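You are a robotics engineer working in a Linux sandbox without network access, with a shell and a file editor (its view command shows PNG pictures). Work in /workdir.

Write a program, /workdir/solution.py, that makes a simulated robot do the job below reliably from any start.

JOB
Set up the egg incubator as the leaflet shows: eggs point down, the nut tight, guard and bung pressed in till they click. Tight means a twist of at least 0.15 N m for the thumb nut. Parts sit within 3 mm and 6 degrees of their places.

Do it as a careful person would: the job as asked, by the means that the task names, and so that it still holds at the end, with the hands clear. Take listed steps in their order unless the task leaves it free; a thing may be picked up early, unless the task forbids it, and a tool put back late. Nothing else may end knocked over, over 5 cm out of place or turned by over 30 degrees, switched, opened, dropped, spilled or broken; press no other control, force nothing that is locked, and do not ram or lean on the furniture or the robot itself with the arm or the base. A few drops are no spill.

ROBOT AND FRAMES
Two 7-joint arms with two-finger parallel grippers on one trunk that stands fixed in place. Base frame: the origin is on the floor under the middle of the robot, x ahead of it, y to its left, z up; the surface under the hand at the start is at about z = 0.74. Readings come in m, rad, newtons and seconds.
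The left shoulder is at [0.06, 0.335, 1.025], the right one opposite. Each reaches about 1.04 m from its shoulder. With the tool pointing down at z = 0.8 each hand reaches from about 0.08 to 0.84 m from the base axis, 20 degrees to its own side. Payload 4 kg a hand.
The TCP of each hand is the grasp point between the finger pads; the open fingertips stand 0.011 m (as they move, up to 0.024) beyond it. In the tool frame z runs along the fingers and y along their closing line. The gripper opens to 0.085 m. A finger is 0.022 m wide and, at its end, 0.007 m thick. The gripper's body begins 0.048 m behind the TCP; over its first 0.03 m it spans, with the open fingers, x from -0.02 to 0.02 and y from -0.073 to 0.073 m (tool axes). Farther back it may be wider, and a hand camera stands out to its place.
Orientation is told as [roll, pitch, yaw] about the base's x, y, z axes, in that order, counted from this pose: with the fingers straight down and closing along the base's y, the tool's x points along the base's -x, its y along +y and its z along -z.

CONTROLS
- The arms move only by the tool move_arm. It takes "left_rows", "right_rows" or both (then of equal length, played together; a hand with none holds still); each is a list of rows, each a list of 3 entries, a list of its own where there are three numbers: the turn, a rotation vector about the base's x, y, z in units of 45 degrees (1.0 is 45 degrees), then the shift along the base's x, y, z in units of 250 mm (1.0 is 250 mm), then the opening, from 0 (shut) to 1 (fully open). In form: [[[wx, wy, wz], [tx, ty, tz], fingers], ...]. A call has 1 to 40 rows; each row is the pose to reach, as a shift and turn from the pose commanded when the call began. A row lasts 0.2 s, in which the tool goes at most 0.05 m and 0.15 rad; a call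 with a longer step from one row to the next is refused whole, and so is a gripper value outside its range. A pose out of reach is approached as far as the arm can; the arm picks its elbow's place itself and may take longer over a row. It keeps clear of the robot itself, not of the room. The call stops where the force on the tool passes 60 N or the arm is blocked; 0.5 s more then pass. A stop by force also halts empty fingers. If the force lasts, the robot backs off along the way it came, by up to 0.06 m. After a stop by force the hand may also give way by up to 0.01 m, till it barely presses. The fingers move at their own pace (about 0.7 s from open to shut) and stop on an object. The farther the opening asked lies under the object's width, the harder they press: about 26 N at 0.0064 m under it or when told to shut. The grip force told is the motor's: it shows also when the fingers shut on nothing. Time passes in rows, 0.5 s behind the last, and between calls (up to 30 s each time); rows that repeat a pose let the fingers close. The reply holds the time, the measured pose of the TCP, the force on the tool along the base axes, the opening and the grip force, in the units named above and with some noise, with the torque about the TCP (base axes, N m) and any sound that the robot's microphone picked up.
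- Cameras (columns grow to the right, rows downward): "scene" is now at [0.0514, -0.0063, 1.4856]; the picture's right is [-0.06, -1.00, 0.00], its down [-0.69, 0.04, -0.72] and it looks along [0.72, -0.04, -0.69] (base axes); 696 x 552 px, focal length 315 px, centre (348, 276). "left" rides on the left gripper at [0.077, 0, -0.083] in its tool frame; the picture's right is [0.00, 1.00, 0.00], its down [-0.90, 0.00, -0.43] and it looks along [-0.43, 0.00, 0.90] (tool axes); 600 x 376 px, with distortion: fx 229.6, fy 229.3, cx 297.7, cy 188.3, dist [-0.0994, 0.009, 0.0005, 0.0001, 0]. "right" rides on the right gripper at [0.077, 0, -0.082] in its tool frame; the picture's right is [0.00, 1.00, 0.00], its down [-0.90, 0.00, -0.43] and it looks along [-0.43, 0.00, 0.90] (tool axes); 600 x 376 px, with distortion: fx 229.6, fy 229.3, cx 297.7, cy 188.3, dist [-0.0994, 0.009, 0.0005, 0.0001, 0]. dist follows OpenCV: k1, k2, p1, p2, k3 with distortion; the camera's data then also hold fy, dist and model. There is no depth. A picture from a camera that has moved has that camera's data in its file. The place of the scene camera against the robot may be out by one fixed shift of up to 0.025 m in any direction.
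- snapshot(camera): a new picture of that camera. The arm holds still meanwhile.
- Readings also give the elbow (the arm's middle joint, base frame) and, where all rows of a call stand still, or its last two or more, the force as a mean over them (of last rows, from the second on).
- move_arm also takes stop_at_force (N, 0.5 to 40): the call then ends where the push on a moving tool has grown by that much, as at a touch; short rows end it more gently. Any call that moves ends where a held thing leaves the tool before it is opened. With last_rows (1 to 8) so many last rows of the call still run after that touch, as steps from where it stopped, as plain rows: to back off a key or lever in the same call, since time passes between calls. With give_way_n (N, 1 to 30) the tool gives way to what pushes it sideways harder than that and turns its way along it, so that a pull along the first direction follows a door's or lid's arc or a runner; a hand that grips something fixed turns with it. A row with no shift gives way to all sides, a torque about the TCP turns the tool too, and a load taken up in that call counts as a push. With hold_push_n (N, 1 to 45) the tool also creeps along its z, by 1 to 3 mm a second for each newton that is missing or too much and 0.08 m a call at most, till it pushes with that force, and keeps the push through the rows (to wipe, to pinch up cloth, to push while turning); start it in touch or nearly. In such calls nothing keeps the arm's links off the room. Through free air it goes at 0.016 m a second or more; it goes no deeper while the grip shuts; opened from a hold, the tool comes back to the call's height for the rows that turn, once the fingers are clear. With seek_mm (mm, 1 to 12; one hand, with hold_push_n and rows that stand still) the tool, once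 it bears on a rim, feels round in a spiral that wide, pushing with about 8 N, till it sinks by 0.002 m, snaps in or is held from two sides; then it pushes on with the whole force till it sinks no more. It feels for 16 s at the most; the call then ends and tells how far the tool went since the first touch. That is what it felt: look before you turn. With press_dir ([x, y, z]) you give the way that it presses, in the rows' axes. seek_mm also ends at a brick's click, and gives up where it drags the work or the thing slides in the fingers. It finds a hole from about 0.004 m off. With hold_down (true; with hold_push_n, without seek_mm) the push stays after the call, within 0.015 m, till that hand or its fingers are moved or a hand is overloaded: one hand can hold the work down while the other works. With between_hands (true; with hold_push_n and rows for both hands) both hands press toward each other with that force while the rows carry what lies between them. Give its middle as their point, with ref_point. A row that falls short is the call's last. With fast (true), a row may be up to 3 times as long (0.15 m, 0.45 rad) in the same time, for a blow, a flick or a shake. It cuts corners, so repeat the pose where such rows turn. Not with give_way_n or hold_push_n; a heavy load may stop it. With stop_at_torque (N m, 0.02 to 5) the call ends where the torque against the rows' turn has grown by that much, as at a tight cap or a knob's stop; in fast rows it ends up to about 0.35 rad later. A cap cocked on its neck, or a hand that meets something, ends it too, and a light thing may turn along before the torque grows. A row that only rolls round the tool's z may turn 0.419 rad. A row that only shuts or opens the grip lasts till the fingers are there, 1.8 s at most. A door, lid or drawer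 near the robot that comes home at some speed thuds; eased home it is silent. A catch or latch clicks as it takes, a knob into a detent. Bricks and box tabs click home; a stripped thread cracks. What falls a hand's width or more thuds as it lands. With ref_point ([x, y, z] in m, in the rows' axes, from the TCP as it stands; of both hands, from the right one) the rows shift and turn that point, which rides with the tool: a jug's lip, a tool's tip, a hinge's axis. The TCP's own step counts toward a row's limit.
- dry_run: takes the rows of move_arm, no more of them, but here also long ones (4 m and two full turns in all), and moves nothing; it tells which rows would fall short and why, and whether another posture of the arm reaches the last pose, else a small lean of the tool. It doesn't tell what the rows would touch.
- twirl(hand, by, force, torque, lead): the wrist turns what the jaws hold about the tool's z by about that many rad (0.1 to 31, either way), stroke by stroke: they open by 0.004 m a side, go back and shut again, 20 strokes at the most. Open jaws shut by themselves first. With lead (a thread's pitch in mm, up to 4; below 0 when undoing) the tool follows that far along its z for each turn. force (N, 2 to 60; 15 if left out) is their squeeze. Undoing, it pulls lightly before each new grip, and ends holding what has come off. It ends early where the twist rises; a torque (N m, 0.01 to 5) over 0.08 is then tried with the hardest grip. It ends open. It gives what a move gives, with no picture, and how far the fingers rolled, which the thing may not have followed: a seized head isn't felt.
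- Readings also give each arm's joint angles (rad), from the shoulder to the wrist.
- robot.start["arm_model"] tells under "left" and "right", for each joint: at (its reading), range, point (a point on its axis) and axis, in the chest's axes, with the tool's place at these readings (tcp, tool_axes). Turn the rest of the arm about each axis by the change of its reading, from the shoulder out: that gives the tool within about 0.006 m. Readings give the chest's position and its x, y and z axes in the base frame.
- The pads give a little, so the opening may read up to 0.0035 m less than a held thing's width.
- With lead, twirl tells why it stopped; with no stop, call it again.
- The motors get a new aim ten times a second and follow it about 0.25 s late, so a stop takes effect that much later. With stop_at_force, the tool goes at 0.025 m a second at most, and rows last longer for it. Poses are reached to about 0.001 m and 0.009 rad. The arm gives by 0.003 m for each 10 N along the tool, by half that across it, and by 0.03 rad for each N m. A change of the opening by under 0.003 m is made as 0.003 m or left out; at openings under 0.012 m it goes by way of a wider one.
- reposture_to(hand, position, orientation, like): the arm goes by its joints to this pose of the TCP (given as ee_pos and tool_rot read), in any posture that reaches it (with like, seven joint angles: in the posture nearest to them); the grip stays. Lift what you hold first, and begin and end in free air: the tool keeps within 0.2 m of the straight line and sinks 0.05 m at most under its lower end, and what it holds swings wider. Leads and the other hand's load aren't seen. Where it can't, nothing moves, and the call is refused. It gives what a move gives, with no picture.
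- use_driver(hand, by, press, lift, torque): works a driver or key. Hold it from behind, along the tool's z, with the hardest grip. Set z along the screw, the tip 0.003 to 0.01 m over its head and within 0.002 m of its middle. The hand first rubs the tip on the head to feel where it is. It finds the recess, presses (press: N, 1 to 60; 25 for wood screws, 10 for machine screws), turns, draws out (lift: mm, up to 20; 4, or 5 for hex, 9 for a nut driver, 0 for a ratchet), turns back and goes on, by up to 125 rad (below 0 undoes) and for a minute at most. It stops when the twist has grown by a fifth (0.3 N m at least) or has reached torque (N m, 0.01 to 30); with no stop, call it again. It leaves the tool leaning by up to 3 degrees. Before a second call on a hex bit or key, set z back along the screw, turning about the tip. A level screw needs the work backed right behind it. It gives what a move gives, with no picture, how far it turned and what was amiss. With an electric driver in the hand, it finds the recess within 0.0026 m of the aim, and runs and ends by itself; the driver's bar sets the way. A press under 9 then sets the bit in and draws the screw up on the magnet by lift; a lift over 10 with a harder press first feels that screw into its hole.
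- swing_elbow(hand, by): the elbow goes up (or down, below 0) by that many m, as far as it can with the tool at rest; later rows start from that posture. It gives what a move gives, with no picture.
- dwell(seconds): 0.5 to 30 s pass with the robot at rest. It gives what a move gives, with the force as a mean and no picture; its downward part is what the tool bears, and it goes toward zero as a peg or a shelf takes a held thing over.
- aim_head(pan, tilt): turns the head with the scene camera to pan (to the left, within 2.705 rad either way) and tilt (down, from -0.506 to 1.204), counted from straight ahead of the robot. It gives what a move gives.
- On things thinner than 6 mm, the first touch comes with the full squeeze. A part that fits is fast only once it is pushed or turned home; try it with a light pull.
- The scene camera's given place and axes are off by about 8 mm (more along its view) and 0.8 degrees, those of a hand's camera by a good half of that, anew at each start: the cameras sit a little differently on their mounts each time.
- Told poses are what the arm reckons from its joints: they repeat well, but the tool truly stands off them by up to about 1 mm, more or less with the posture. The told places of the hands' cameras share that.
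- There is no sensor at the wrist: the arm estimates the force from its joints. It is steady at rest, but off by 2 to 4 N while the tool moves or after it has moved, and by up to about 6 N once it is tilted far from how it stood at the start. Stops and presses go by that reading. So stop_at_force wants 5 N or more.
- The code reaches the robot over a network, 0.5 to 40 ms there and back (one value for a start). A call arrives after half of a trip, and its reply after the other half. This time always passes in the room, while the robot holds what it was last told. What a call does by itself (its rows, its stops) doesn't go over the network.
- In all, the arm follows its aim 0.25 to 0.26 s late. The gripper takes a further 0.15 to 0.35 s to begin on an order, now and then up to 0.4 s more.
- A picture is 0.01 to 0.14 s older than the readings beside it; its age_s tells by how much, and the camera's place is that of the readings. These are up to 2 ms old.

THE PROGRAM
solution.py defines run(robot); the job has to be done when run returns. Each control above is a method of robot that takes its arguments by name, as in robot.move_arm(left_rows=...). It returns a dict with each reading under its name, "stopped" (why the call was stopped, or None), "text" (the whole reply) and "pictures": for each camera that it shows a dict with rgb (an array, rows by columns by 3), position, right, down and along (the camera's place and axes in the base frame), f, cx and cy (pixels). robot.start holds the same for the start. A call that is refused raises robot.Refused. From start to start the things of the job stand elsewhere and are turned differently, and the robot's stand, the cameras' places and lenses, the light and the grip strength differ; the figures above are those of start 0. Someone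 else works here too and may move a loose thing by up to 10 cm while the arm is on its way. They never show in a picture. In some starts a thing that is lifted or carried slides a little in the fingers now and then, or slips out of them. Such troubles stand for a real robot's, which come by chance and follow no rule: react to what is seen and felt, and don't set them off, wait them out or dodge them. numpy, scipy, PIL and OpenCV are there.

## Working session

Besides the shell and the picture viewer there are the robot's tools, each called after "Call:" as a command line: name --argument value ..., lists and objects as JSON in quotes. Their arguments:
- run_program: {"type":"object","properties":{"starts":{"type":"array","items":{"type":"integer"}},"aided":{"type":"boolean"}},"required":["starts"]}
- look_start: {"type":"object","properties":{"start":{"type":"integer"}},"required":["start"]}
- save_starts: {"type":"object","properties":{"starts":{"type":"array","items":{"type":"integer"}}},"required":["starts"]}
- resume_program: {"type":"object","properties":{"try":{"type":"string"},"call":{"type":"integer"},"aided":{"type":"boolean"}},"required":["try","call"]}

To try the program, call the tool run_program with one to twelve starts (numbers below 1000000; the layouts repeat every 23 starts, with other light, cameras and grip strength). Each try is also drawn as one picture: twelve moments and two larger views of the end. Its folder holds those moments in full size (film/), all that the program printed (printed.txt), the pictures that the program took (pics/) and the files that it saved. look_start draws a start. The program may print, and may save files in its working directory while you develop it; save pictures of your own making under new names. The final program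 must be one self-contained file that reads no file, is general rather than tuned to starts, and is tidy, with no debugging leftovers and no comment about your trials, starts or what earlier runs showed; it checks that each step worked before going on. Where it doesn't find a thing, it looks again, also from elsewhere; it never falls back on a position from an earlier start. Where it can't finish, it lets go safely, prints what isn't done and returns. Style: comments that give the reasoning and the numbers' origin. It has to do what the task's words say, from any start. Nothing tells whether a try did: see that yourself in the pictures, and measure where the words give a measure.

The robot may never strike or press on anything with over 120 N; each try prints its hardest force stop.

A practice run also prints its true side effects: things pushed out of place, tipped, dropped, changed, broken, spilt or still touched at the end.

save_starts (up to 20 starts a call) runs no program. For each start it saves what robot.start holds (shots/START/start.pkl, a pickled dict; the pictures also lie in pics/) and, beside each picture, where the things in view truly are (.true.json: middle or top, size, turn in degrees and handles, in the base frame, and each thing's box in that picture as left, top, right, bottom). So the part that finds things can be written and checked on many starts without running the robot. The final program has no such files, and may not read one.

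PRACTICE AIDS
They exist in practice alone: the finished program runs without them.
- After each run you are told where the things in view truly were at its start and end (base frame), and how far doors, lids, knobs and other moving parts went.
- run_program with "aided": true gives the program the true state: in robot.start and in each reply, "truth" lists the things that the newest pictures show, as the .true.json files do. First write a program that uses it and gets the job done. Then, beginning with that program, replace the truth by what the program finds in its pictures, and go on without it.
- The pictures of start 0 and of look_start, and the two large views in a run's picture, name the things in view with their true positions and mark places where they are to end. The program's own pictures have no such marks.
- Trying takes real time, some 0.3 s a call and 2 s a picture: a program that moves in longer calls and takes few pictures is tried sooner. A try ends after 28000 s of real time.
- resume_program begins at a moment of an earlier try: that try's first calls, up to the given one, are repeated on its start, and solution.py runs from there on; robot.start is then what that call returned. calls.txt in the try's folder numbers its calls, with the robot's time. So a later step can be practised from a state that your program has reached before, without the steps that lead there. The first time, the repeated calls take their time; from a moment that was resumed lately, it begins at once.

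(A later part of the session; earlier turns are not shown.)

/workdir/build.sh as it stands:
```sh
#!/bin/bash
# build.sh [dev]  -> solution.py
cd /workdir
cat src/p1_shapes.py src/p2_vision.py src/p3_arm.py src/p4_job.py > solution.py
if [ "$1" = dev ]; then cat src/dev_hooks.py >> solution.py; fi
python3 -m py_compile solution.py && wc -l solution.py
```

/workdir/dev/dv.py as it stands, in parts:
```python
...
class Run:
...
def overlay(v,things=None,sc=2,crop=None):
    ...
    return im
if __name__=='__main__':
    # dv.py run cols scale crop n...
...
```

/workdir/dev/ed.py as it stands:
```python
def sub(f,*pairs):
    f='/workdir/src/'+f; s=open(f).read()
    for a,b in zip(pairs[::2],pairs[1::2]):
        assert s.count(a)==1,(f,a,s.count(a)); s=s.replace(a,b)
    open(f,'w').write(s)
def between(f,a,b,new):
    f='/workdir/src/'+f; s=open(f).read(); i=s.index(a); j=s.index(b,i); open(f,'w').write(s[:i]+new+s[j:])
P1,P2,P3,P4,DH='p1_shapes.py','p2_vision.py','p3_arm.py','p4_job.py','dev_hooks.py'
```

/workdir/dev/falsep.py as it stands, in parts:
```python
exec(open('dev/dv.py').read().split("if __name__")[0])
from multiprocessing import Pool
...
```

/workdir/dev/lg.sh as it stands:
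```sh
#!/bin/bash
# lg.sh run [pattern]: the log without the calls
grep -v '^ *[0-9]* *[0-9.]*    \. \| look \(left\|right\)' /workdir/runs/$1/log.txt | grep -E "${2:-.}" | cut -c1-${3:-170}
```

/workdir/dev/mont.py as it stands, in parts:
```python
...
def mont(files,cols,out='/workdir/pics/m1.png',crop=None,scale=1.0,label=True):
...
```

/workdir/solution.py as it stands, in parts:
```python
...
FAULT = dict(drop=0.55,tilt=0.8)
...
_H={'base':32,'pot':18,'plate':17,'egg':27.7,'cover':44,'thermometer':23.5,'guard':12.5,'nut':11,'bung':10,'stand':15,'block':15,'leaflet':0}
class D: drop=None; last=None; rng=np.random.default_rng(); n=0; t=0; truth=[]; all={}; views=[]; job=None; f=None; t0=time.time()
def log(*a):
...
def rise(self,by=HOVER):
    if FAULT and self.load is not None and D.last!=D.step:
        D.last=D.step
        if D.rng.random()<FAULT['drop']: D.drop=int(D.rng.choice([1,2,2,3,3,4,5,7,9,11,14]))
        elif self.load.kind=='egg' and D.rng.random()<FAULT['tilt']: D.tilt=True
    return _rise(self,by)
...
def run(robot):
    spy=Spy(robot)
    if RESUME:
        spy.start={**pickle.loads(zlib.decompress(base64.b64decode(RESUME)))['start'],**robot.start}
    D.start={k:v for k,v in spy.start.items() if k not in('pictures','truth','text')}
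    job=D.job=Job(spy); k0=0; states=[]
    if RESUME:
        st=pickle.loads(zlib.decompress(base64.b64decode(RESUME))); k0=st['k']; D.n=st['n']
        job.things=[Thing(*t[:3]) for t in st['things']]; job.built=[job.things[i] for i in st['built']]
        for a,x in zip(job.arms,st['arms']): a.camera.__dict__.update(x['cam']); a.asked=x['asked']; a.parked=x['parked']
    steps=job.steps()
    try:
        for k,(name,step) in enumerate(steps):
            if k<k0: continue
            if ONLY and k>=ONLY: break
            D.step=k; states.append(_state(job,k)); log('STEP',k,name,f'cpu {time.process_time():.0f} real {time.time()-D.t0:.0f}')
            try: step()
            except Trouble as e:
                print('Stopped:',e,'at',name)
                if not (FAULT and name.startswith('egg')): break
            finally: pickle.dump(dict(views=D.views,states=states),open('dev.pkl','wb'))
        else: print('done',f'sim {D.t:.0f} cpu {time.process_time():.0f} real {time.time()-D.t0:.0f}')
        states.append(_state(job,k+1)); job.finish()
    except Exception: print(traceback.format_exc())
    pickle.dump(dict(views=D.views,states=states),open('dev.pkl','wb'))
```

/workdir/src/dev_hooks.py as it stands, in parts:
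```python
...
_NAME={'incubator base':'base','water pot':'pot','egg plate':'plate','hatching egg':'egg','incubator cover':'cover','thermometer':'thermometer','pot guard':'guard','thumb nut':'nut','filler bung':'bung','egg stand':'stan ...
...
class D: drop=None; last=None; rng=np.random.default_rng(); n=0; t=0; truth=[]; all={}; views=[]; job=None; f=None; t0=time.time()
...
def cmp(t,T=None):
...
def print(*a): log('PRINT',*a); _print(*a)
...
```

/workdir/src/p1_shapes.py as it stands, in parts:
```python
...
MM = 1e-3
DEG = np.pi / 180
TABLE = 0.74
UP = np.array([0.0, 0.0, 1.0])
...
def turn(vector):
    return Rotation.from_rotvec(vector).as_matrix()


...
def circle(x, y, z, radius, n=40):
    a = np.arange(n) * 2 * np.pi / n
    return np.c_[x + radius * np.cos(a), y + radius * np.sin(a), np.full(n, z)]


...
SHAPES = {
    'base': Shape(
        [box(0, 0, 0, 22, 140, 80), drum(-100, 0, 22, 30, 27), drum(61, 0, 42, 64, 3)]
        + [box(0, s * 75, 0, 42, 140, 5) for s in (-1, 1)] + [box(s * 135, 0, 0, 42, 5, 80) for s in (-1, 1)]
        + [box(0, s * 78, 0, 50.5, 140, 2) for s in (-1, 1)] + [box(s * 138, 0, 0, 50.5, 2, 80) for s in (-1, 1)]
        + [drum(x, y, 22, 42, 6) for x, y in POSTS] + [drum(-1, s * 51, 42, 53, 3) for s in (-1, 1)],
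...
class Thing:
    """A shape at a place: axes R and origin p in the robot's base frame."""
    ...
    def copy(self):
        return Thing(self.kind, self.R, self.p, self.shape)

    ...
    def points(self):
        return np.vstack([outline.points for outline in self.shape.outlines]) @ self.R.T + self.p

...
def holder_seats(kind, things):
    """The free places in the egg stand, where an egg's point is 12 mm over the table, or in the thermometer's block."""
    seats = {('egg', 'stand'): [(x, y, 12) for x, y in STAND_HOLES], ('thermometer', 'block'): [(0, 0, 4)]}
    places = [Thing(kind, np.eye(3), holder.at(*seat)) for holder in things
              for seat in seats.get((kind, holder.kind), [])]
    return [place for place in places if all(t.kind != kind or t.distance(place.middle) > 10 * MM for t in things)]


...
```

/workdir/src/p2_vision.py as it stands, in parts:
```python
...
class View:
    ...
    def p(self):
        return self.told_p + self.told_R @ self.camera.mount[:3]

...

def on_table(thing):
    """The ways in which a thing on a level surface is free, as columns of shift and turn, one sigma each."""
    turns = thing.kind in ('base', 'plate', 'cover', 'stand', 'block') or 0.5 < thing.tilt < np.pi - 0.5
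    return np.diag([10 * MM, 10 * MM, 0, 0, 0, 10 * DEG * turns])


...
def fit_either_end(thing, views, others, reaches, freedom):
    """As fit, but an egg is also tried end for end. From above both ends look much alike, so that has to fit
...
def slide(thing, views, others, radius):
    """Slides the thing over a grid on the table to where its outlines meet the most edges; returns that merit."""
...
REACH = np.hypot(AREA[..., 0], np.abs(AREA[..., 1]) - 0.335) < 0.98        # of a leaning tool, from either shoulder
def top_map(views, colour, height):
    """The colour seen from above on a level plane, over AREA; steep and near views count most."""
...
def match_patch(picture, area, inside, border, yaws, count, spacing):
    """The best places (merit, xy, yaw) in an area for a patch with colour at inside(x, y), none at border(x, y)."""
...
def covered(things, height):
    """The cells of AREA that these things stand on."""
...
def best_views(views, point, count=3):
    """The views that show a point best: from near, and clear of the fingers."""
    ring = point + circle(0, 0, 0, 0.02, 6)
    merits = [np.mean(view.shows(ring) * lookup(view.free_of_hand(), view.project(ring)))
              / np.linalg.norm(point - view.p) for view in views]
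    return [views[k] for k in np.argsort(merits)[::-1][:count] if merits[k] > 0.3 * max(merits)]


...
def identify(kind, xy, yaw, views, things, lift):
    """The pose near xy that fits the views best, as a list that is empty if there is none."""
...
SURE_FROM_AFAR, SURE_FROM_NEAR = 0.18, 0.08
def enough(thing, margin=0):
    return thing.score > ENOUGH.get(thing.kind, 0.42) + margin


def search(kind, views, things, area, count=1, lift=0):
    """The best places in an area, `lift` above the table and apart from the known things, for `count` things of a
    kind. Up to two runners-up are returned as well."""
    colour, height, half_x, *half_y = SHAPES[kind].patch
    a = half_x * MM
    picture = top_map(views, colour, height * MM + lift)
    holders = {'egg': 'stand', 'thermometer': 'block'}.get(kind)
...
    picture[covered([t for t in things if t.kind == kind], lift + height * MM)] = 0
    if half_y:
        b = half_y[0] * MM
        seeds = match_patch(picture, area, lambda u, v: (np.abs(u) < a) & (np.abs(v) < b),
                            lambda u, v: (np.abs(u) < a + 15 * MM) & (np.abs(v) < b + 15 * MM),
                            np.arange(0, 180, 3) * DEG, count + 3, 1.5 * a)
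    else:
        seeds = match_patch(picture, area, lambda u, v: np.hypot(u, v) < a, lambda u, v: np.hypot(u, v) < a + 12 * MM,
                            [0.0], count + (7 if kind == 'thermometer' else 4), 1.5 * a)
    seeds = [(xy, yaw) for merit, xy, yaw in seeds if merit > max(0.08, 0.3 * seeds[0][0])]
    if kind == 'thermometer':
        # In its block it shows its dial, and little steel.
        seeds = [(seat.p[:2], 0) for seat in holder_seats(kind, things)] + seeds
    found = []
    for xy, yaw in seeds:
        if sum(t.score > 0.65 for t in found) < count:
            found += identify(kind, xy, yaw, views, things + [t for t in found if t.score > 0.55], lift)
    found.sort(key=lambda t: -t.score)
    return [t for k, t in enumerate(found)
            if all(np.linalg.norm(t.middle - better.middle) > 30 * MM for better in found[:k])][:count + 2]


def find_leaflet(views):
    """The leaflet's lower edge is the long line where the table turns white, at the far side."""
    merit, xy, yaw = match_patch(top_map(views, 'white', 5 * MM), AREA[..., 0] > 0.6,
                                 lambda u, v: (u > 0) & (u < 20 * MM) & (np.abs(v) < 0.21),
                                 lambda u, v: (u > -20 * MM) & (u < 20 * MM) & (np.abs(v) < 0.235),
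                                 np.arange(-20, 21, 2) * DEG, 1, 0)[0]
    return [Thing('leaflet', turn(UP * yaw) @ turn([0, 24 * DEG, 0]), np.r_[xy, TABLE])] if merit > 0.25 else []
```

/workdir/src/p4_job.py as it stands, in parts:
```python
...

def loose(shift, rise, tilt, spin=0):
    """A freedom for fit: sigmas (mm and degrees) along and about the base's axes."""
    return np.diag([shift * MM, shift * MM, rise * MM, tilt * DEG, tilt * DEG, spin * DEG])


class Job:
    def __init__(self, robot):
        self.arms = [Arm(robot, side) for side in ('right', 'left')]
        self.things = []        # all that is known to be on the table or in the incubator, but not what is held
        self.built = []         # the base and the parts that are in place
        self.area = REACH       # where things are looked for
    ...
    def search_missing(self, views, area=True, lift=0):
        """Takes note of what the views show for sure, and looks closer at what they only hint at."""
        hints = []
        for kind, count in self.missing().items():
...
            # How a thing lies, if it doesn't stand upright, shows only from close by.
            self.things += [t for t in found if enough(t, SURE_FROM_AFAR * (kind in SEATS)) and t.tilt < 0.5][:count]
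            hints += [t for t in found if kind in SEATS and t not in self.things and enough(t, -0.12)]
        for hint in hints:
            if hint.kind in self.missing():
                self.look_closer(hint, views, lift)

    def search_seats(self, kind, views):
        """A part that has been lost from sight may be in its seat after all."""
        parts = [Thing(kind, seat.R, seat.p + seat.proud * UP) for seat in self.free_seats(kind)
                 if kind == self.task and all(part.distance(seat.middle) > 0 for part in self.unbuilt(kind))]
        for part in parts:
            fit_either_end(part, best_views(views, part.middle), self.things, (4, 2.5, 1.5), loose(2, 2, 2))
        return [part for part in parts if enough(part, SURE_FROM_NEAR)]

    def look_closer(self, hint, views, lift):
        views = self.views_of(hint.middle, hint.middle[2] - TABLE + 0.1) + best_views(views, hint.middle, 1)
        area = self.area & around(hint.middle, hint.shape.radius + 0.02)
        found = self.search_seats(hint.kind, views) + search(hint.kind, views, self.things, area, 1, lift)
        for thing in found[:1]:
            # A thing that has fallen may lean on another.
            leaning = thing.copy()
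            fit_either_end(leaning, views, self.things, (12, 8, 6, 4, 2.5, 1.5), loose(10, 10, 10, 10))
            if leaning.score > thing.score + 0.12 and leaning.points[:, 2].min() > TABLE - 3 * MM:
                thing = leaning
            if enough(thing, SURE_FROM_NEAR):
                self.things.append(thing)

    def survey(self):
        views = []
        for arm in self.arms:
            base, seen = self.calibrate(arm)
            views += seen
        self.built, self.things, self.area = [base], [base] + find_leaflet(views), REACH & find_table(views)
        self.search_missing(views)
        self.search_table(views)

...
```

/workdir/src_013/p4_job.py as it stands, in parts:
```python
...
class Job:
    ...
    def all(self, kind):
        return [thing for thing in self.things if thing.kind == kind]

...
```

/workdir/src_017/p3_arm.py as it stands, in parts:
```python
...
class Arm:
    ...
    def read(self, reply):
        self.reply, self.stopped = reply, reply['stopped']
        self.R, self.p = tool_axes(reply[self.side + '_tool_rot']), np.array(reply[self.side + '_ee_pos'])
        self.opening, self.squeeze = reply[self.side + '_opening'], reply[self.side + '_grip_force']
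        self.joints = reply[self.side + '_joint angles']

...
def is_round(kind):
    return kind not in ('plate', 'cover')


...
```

```bash
cd /workdir && dev/lg.sh 017_start24 | sed -n '/STEP 3/,$p' | grep -v '   thing' | head -60; grep ' look ' runs/017_start24/log.txt | awk '$1>100 && $1<175 {printf $1" "}'
```

```text
  95  155.4 STEP 3 the egg plate cpu 22 real 145
  95  155.4 PLAN plate (392.0,-297.6,740.0) right cost 1.5 pitch -7 w 16 room 12 Seat (541.9,96.4,782.0) t0 0.3s
  98  163.7 refit [98] plate:0.73(392.5,-296.9,740.0) t0.0 err(0.5,1.1,0.0) T0 dy-0.3 moved (0.5,0.7,0.0)
 102  168.4 refit [102] LOST plate:0.73(392.5,-296.9,740.0) t0.0 err(65.5,-70.9,0.0) T0 dy-1.3 rate 0.00 moved 
 102  168.4 PRINT Setback: the plate is not between the fingers.
 107  176.9 refit [105, 107] egg:0.92(479.0,-111.1,740.0) t0.0 err(0.0,-0.1,-0.3) T0 moved (-0.0,-0.0,0.0)
 107  176.9 refit [105, 107] base:0.23(511.9,97.8,740.0) t0.0 err(-0.1,-0.2,0.0) T0 dy0.3 moved (0.0,0.0,0.0)
 107  176.9 PLAN plate (327.0,-225.9,740.0) right cost 1.8 pitch -7 w 16 room 12 Seat (541.9,96.4,782.0) t0 0.2s
 109  180.2 refit [109] plate:0.73(326.9,-225.3,740.0) t0.0 err(-0.1,0.7,0.0) T0 dy-0.0 moved (-0.0,0.6,0.0)
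 113  184.9 refit [113] plate:0.67(327.0,-225.8,740.0) t0.0 err(-0.0,0.2,0.0) T0 dy-0.0 moved (0.1,-0.5,0.0)
 113  184.9 refit [109, 113] plate:0.70(327.0,-225.5,740.4) t0.0 err(0.0,0.5,0.4) T0 dy-0.1 moved (0.1,-0.2,0.4)
 115  188.2 FAULT drop plate
 116  191.3 PRINT Setback: the plate slipped out of the fingers.
 123  204.7 refit [123, 121] nut:0.90(699.4,171.6,740.0) t0.0 err(-0.6,-0.4,0.0) T0 moved (-0.3,-0.2,0.0)
 123  204.7 refit [121, 123] bung:0.69(469.8,225.8,740.0) t0.0 err(-0.2,-0.2,0.0) T0 moved (0.1,-0.6,0.0)
 123  204.7 refit [123] egg:0.89(478.8,-111.2,740.0) t0.0 err(-0.2,-0.2,-0.3) T0 moved (-0.3,-0.1,0.0)
 123  204.7 refit [121, 123] LOST egg:0.09(530.1,-36.2,740.0) t0.0 err(-4.9,-0.2,-0.3) T10 rate 0.09 moved 
 123  204.7 refit [123, 121] thermometer:0.72(582.1,-69.9,755.0) t90.0 err(0.8,0.3,0.0) T90 moved (-0.3,0.2,0.0)
 123  204.7 refit [121, 123] base:0.71(511.7,97.9,740.0) t0.0 err(-0.3,-0.1,0.0) T0 dy0.4 moved (-0.2,0.1,0.0)
 127  218.3 CLOSER egg:0.35(746.9,-100.1,767.4) t102.0 err(12.0,-7.3,-6.3) T0 -> None
 131  228.1 CLOSER egg:0.33(536.1,-35.6,740.0) t0.0 err(1.1,0.4,-0.3) T10 -> None
 134  238.0 refit [123, 134, 121] nut:0.91(699.3,171.4,740.0) t0.0 err(-0.7,-0.6,0.0) T0 moved (-0.1,-0.2,0.0)
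 134  238.0 refit [134, 121, 123] bung:0.70(469.8,225.7,740.0) t0.0 err(-0.2,-0.3,0.0) T0 moved (0.0,-0.0,0.0)
 134  238.0 refit [123, 134] egg:0.87(478.6,-111.3,740.0) t0.0 err(-0.4,-0.3,-0.3) T0 moved (-0.2,-0.1,0.0)
 134  238.0 refit [134, 121] egg:0.88(770.6,65.6,740.0) t0.0 err(-0.4,-0.4,-0.3) T0 moved (-0.6,-0.4,0.0)
 134  238.0 refit [123, 121, 134] thermometer:0.73(582.1,-70.1,755.0) t90.0 err(0.8,0.1,0.0) T90 moved (0.0,-0.1,0.0)
 134  238.0 refit [121, 123, 134] base:0.73(511.6,97.8,740.0) t0.0 err(-0.4,-0.2,0.0) T0 dy0.4 moved (-0.1,-0.1,0.0)
 139  254.1 CLOSER egg:0.35(746.9,-100.1,767.4) t102.0 err(12.0,-7.3,-6.3) T0 -> None
 143  264.0 CLOSER egg:0.33(536.1,-35.6,740.0) t0.0 err(1.1,0.4,-0.3) T10 -> None
 160  306.6 CLOSER egg:0.33(536.1,-35.7,740.0) t0.0 err(1.1,0.3,-0.3) T10 -> None
 176  342.0 CLOSER egg:0.33(536.1,-35.5,740.0) t0.0 err(1.1,0.5,-0.3) T10 -> None
 176  342.0 PRINT Setback: the plate was not found.
 183  360.4 refit [183, 181] nut:0.92(699.6,171.6,740.0) t0.0 err(-0.4,-0.4,0.0) T0 moved (0.4,0.2,0.0)
 183  360.4 refit [181, 183] bung:0.69(469.9,226.1,740.0) t0.0 err(-0.1,0.1,0.0) T0 moved (0.1,0.4,0.0)
 183  360.4 refit [183, 181] egg:0.90(478.6,-110.7,740.0) t0.0 err(-0.4,0.3,-0.3) T0 moved (-0.1,0.6,0.0)
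 183  360.4 refit [181, 183] thermometer:0.69(582.3,-70.0,755.0) t90.0 err(1.0,0.3,0.0) T90 moved (0.2,0.2,0.0)
 183  360.4 refit [181, 183] base:0.67(511.7,98.1,740.0) t0.0 err(-0.3,0.1,0.0) T0 dy0.3 moved (0.1,0.3,0.0)
 187  373.1 CLOSER egg:0.33(536.2,-35.4,740.0) t0.0 err(1.2,0.6,-0.3) T10 -> None
 189  381.2 refit [183, 189, 181] nut:0.90(699.4,171.6,740.0) t0.0 err(-0.6,-0.4,0.0) T0 moved (-0.3,-0.1,0.0)
 189  381.2 refit [189, 181, 183] bung:0.68(469.4,225.9,740.0) t0.0 err(-0.6,-0.1,0.0) T0 moved (-0.5,-0.1,0.0)
 189  381.2 refit [183, 189, 181] egg:0.90(478.5,-110.7,740.0) t0.0 err(-0.5,0.3,-0.3) T0 moved (-0.1,-0.0,0.0)
 189  381.2 refit [181, 183] thermometer:0.69(582.3,-70.0,755.0) t90.0 err(1.0,0.3,0.0) T90 moved (0.0,-0.0,0.0)
 189  381.2 refit [181, 183, 189] base:0.70(511.6,98.0,740.0) t0.0 err(-0.4,-0.0,0.0) T0 dy0.4 moved (-0.1,-0.1,0.0)
 193  392.5 CLOSER egg:0.33(536.1,-35.4,740.0) t0.0 err(1.1,0.6,-0.3) T10 -> None
 202  415.5 CLOSER egg:0.47(494.4,-79.1,808.8) t138.0 err(7.8,15.0,20.2) T0 -> None
 222  449.2 PRINT Setback: the plate was not found.
 228  461.5 refit [228, 226] nut:0.92(699.6,171.4,740.0) t0.0 err(-0.4,-0.6,0.0) T0 moved (0.2,-0.2,0.0)
 228  461.5 refit [226, 228] bung:0.67(470.2,225.4,740.0) t0.0 err(0.2,-0.6,0.0) T0 moved (0.8,-0.5,0.0)
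 228  461.5 refit [228, 226] egg:0.90(478.8,-111.3,740.0) t0.0 err(-0.2,-0.3,-0.3) T0 moved (0.3,-0.6,0.0)
 228  461.5 refit [226, 228] thermometer:0.67(582.6,-70.5,755.0) t90.0 err(1.3,-0.2,0.0) T90 moved (0.2,-0.4,0.0)
 228  461.5 refit [226, 228] base:0.69(511.9,97.7,740.0) t0.0 err(-0.1,-0.3,0.0) T0 dy0.4 moved (0.3,-0.3,0.0)
 232  471.2 CLOSER egg:0.34(536.5,-35.9,740.0) t0.0 err(1.5,0.1,-0.3) T10 -> None
 235  481.1 refit [228, 235, 226] nut:0.92(699.5,171.4,740.0) t0.0 err(-0.5,-0.6,0.0) T0 moved (-0.1,-0.0,0.0)
 235  481.1 refit [235, 226, 228] bung:0.68(469.6,225.7,740.0) t0.0 err(-0.4,-0.3,0.0) T0 moved (-0.6,0.2,0.0)
 235  481.1 refit [228, 235, 226] egg:0.89(478.7,-111.3,740.0) t0.0 err(-0.3,-0.3,-0.3) T0 moved (-0.1,0.0,0.0)
 235  481.1 refit [226, 228] thermometer:0.67(582.6,-70.5,755.0) t90.0 err(1.3,-0.2,0.0) T90 moved (0.0,0.0,0.0)
 235  481.1 refit [226, 228, 235] base:0.71(511.8,97.8,740.0) t0.0 err(-0.2,-0.2,0.0) T0 dy0.4 moved (-0.1,0.1,0.0)
 240  497.3 CLOSER egg:0.34(536.4,-35.9,740.0) t0.0 err(1.4,0.1,-0.3) T10 -> None
 258  538.4 CLOSER egg:0.35(536.4,-36.0,740.0) t0.0 err(1.4,0.0,-0.3) T10 -> None
 273  566.5 CLOSER egg:0.33(536.6,-36.1,740.0) t0.0 err(1.6,-0.1,-0.3) T10 -> None
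102 105 107 109 113 121 123 125 127 129 131 134 137 139 141 143 146 148 150 152 154 156 158 160 164 166 168 170 172 174 
```

```bash
cd /workdir && python3 - <<'E'
exec(open('dev/ed.py').read())
between(P2,'def search(kind, views, things, area','def find_leaflet','''def patches(kind, views, things, area, count, lift):
    """The best places (merit, xy, yaw) for a kind's coloured patch, apart from the known things."""
    colour, height, half_x, *half_y = SHAPES[kind].patch
    a = half_x * MM
    picture = top_map(views, colour, height * MM + lift)
    holders = {'egg': 'stand', 'thermometer': 'block'}.get(kind)
    picture[covered([t for t in things if t.kind != holders], lift + 5 * MM)] = 0
    picture[covered([t for t in things if t.kind == kind], lift + height * MM)] = 0
    if not half_y:
        return match_patch(picture, area, lambda u, v: np.hypot(u, v) < a, lambda u, v: np.hypot(u, v) < a + 12 * MM,
                           [0.0], count, 1.5 * a)
    b = half_y[0] * MM
    return match_patch(picture, area, lambda u, v: (np.abs(u) < a) & (np.abs(v) < b),
                       lambda u, v: (np.abs(u) < a + 15 * MM) & (np.abs(v) < b + 15 * MM),
                       np.arange(0, 180, 3) * DEG, count, 1.5 * a)


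def search(kind, views, things, area, count=1, lift=0):
    """The best places in an area, `lift` above the table, for `count` things of a kind, and up to two runners-up."""
    seeds = patches(kind, views, things, area, count + (7 if kind == 'thermometer' else 4), lift)
    seeds = [(xy, yaw) for merit, xy, yaw in seeds if merit > max(0.08, 0.3 * seeds[0][0])]
    if kind == 'thermometer':
        # In its block it shows its dial, and little steel.
        seeds = [(seat.p[:2], 0) for seat in holder_seats(kind, things)] + seeds
    found = []
    for xy, yaw in seeds:
        if sum(t.score > 0.65 for t in found) < count:
            found += identify(kind, xy, yaw, views, things + [t for t in found if t.score > 0.55], lift)
    found.sort(key=lambda t: -t.score)
    return [t for k, t in enumerate(found)
            if all(np.linalg.norm(t.middle - better.middle) > 30 * MM for better in found[:k])][:count + 2]


def fit_leaning(thing, views, others):
    """A copy of the thing, fitted as if it might rest on others in any way."""
    thing = thing.copy()
    fit_either_end(thing, views, others, (12, 8, 6, 4, 2.5, 1.5), loose(10, 10, 10, 10))
    if thing.points[:, 2].min() < TABLE - 4 * MM:
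        thing.score = thing.evidence = 0
    return thing


def search_leaning(kind, views, things, area):
    """The best pose for a plate or cover that has fallen onto other things, as a list that may be empty.

    Pictures from different sides agree on its coloured patch only at the right height. Every tilt is tried there.
    """
    height = SHAPES[kind].patch[1] * MM
    (merit, xy, yaw), lift = max(((patches(kind, views, [], area, 1, lift)[0], lift)
                                  for lift in np.arange(10, 80, 15) * MM), key=lambda seed: seed[0][0])
    point, ranked = np.r_[xy, TABLE + lift + height], []
    views = best_views(views, point)
    leans = np.vstack([circle(0, 0, 0, tilt * DEG, n) for tilt, n in ((0, 1), (11, 6), (22, 10), (33, 12))])
    for lean, flip in itertools.product(leans, (0, np.pi) if merit > 0.1 else ()):
        R = turn(lean) @ turn(UP * (yaw + flip))
        thing = Thing(kind, R, point - R @ UP * height)
        ranked.append((slide(thing, views, [], 18 * MM), thing))
    finalists = [fit_leaning(thing, views, things) for _, thing in sorted(ranked, key=lambda entry: -entry[0])[:6]]
    return sorted(finalists, key=lambda thing: thing.score)[-1:]


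''')
sub(P4,'''def loose(shift, rise, tilt, spin=0):
    """A freedom for fit: sigmas (mm and degrees) along and about the base's axes."""
    return np.diag([shift * MM, shift * MM, rise * MM, tilt * DEG, tilt * DEG, spin * DEG])


''','')
sub(P2,'''def on_table(thing):
    """The ways in which a thing on a level surface is free, as columns of shift and turn, one sigma each."""
    turns = thing.kind in ('base', 'plate', 'cover', 'stand', 'block') or 0.5 < thing.tilt < np.pi - 0.5
    return np.diag([10 * MM, 10 * MM, 0, 0, 0, 10 * DEG * turns])
''','''def loose(shift, rise, tilt, spin=0):
    """The ways in which a fit is free, as columns of shift and turn, one sigma (mm and degrees) each."""
    return np.diag([shift * MM, shift * MM, rise * MM, tilt * DEG, tilt * DEG, spin * DEG])


def on_table(thing):
    """The freedom of a thing on a level surface."""
    turns = thing.kind in ('base', 'plate', 'cover', 'stand', 'block') or 0.5 < thing.tilt < np.pi - 0.5
    return loose(10, 0, 0, 10 * turns)
''')
between(P4,'            found = self.search_seats(kind, views) + search(kind, views, self.things, self.area & area','            # How a thing lies','''            found = self.search_seats(kind, views) + search(kind, views, self.things, self.area & area, count, lift)
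            if kind == self.task and not is_round(kind) and not lift and not any(t.score > 0.65 for t in found):
                found = sorted(found + search_leaning(kind, views, self.things, self.area & area), key=lambda t: -t.score)
''')
between(P4,'        for thing in found[:1]:\n            # A thing that has fallen may lean','    def survey(self)','''        # A thing that has fallen may lean on another, but that has to fit clearly better.
        leaning = [fit_leaning(thing, views, self.things) for thing in found[:1] + [hint]]
        best = max(found[:1] + leaning, key=lambda thing: thing.score - 0.12 * (thing in leaning))
        if enough(best, SURE_FROM_NEAR):
            self.things.append(best)

''')
E
cat > dev/lean.py <<'E'
exec(open('dev/dv.py').read().split("if __name__")[0])
r=Run(sys.argv[1]); kind=sys.argv[2]; views=[r(int(n)) for n in sys.argv[3:]]
things=[t for t in views[-1].things if t.kind!=kind]; D.truth=sum([v.truth for v in views[::-1]],[])
print([x for x in D.truth if _NAME.get(x['name'])==kind][:1])
for lift in np.arange(10,80,15)*MM: print(lift,patches(kind,views,[],REACH,1,lift))
t0=time.process_time(); f=search_leaning(kind,views,things,REACH); print([cmp(t) for t in f],time.process_time()-t0)
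print([cmp(t) for t in search(kind,views,things,REACH)])
mont([overlay(v,f,1.3) for v in views],2)
E
python3 dev/lean.py 017_start24 plate 121 123
```

```text
[{'name': 'egg plate', 'centre': [0.479, 0.003, 0.806], 'size': [0.186, 0.124, 0.034], 'yaw': -9.0, 'tilt': 6, 'foot_top_z': [0.782, 0.829]}]
0.01 [(np.float32(0.41065574), array([ 0.438, -0.025]), np.float64(2.9845130209103035))]
0.025 [(np.float32(0.41143855), array([ 0.492, -0.004]), np.float64(2.9845130209103035))]
0.04 [(np.float32(0.60859615), array([0.48 , 0.002]), np.float64(2.9845130209103035))]
0.055 [(np.float32(0.65159905), array([0.483, 0.008]), np.float64(3.036872898470133))]
0.07 [(np.float32(0.56509674), array([0.486, 0.011]), np.float64(3.036872898470133))]
['plate:0.84(479.2,4.5,788.2) t4.7 err(0.1,0.1,-0.8) T6 dy0.5'] 3.6235829589999997
['plate:0.23(433.9,-15.1,740.0) t0.0 err(-45.1,-18.1,-49.0) T6 dy-179.4', 'plate:0.07(579.3,-31.3,740.0) t0.0 err(100.3,-34.3,-49.0) T6 dy178.4']
```

View /workdir/pics/m1.png

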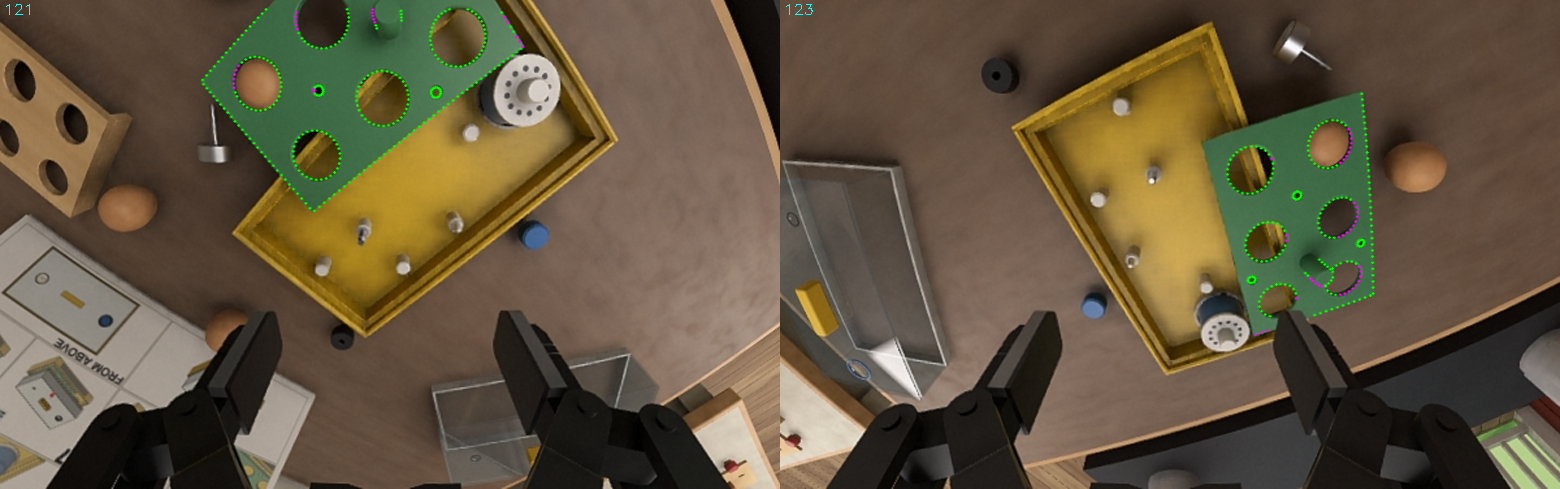

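```bash
cd /workdir && cat dev/fault.sh; python3 - <<'E'
exec(open('dev/ed.py').read())
sub(DH,'''    if FAULT and self.load is not None and D.last!=D.step:
        D.last=D.step
        if D.rng.random()<FAULT['drop']: D.drop=int(D.rng.choice([1,2,2,3,3,4,5,7,9,11,14]))''',
'''    if FAULT and self.load is not None and D.last.count(D.step)<FAULT.get('repeat',1):
        D.last.append(D.step)
        if D.rng.random()<FAULT['drop']: D.drop=int(D.rng.choice(FAULT.get('rows',[1,2,2,3,3,4,5,7,9,11,14,18,22])))''',
"last=None;","last=[];",
"            if k<k0: continue\n","            if k<k0 or (FAULT and k not in FAULT.get('steps',[k])): continue\n",
"if not (FAULT and name.startswith('egg')): break","if not (FAULT and ('steps' in FAULT or name.startswith('egg'))): break")
E
cat > dev/fault.sh <<'E'
#!/bin/bash
# fault.sh "dict(drop=..,tilt=..,steps=[..],rows=[..],repeat=n)"
cd /workdir; ./build.sh dev; sed -i "s/^FAULT = None/FAULT = $1/" solution.py; grep -n '^FAULT' solution.py
E
dev/fault.sh "dict(drop=1,tilt=0,steps=[0,3,11],rows=[7,8,9,10,11,12,13,14,15,16,18],repeat=2)"
```

```text
#!/bin/bash
cd /workdir; ./build.sh dev; sed -i "s/^FAULT = None/FAULT = dict(drop=$1,tilt=$2)/" solution.py
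1996 solution.py
1866:FAULT = dict(drop=1,tilt=0,steps=[0,3,11],rows=[7,8,9,10,11,12,13,14,15,16,18],repeat=2)
```

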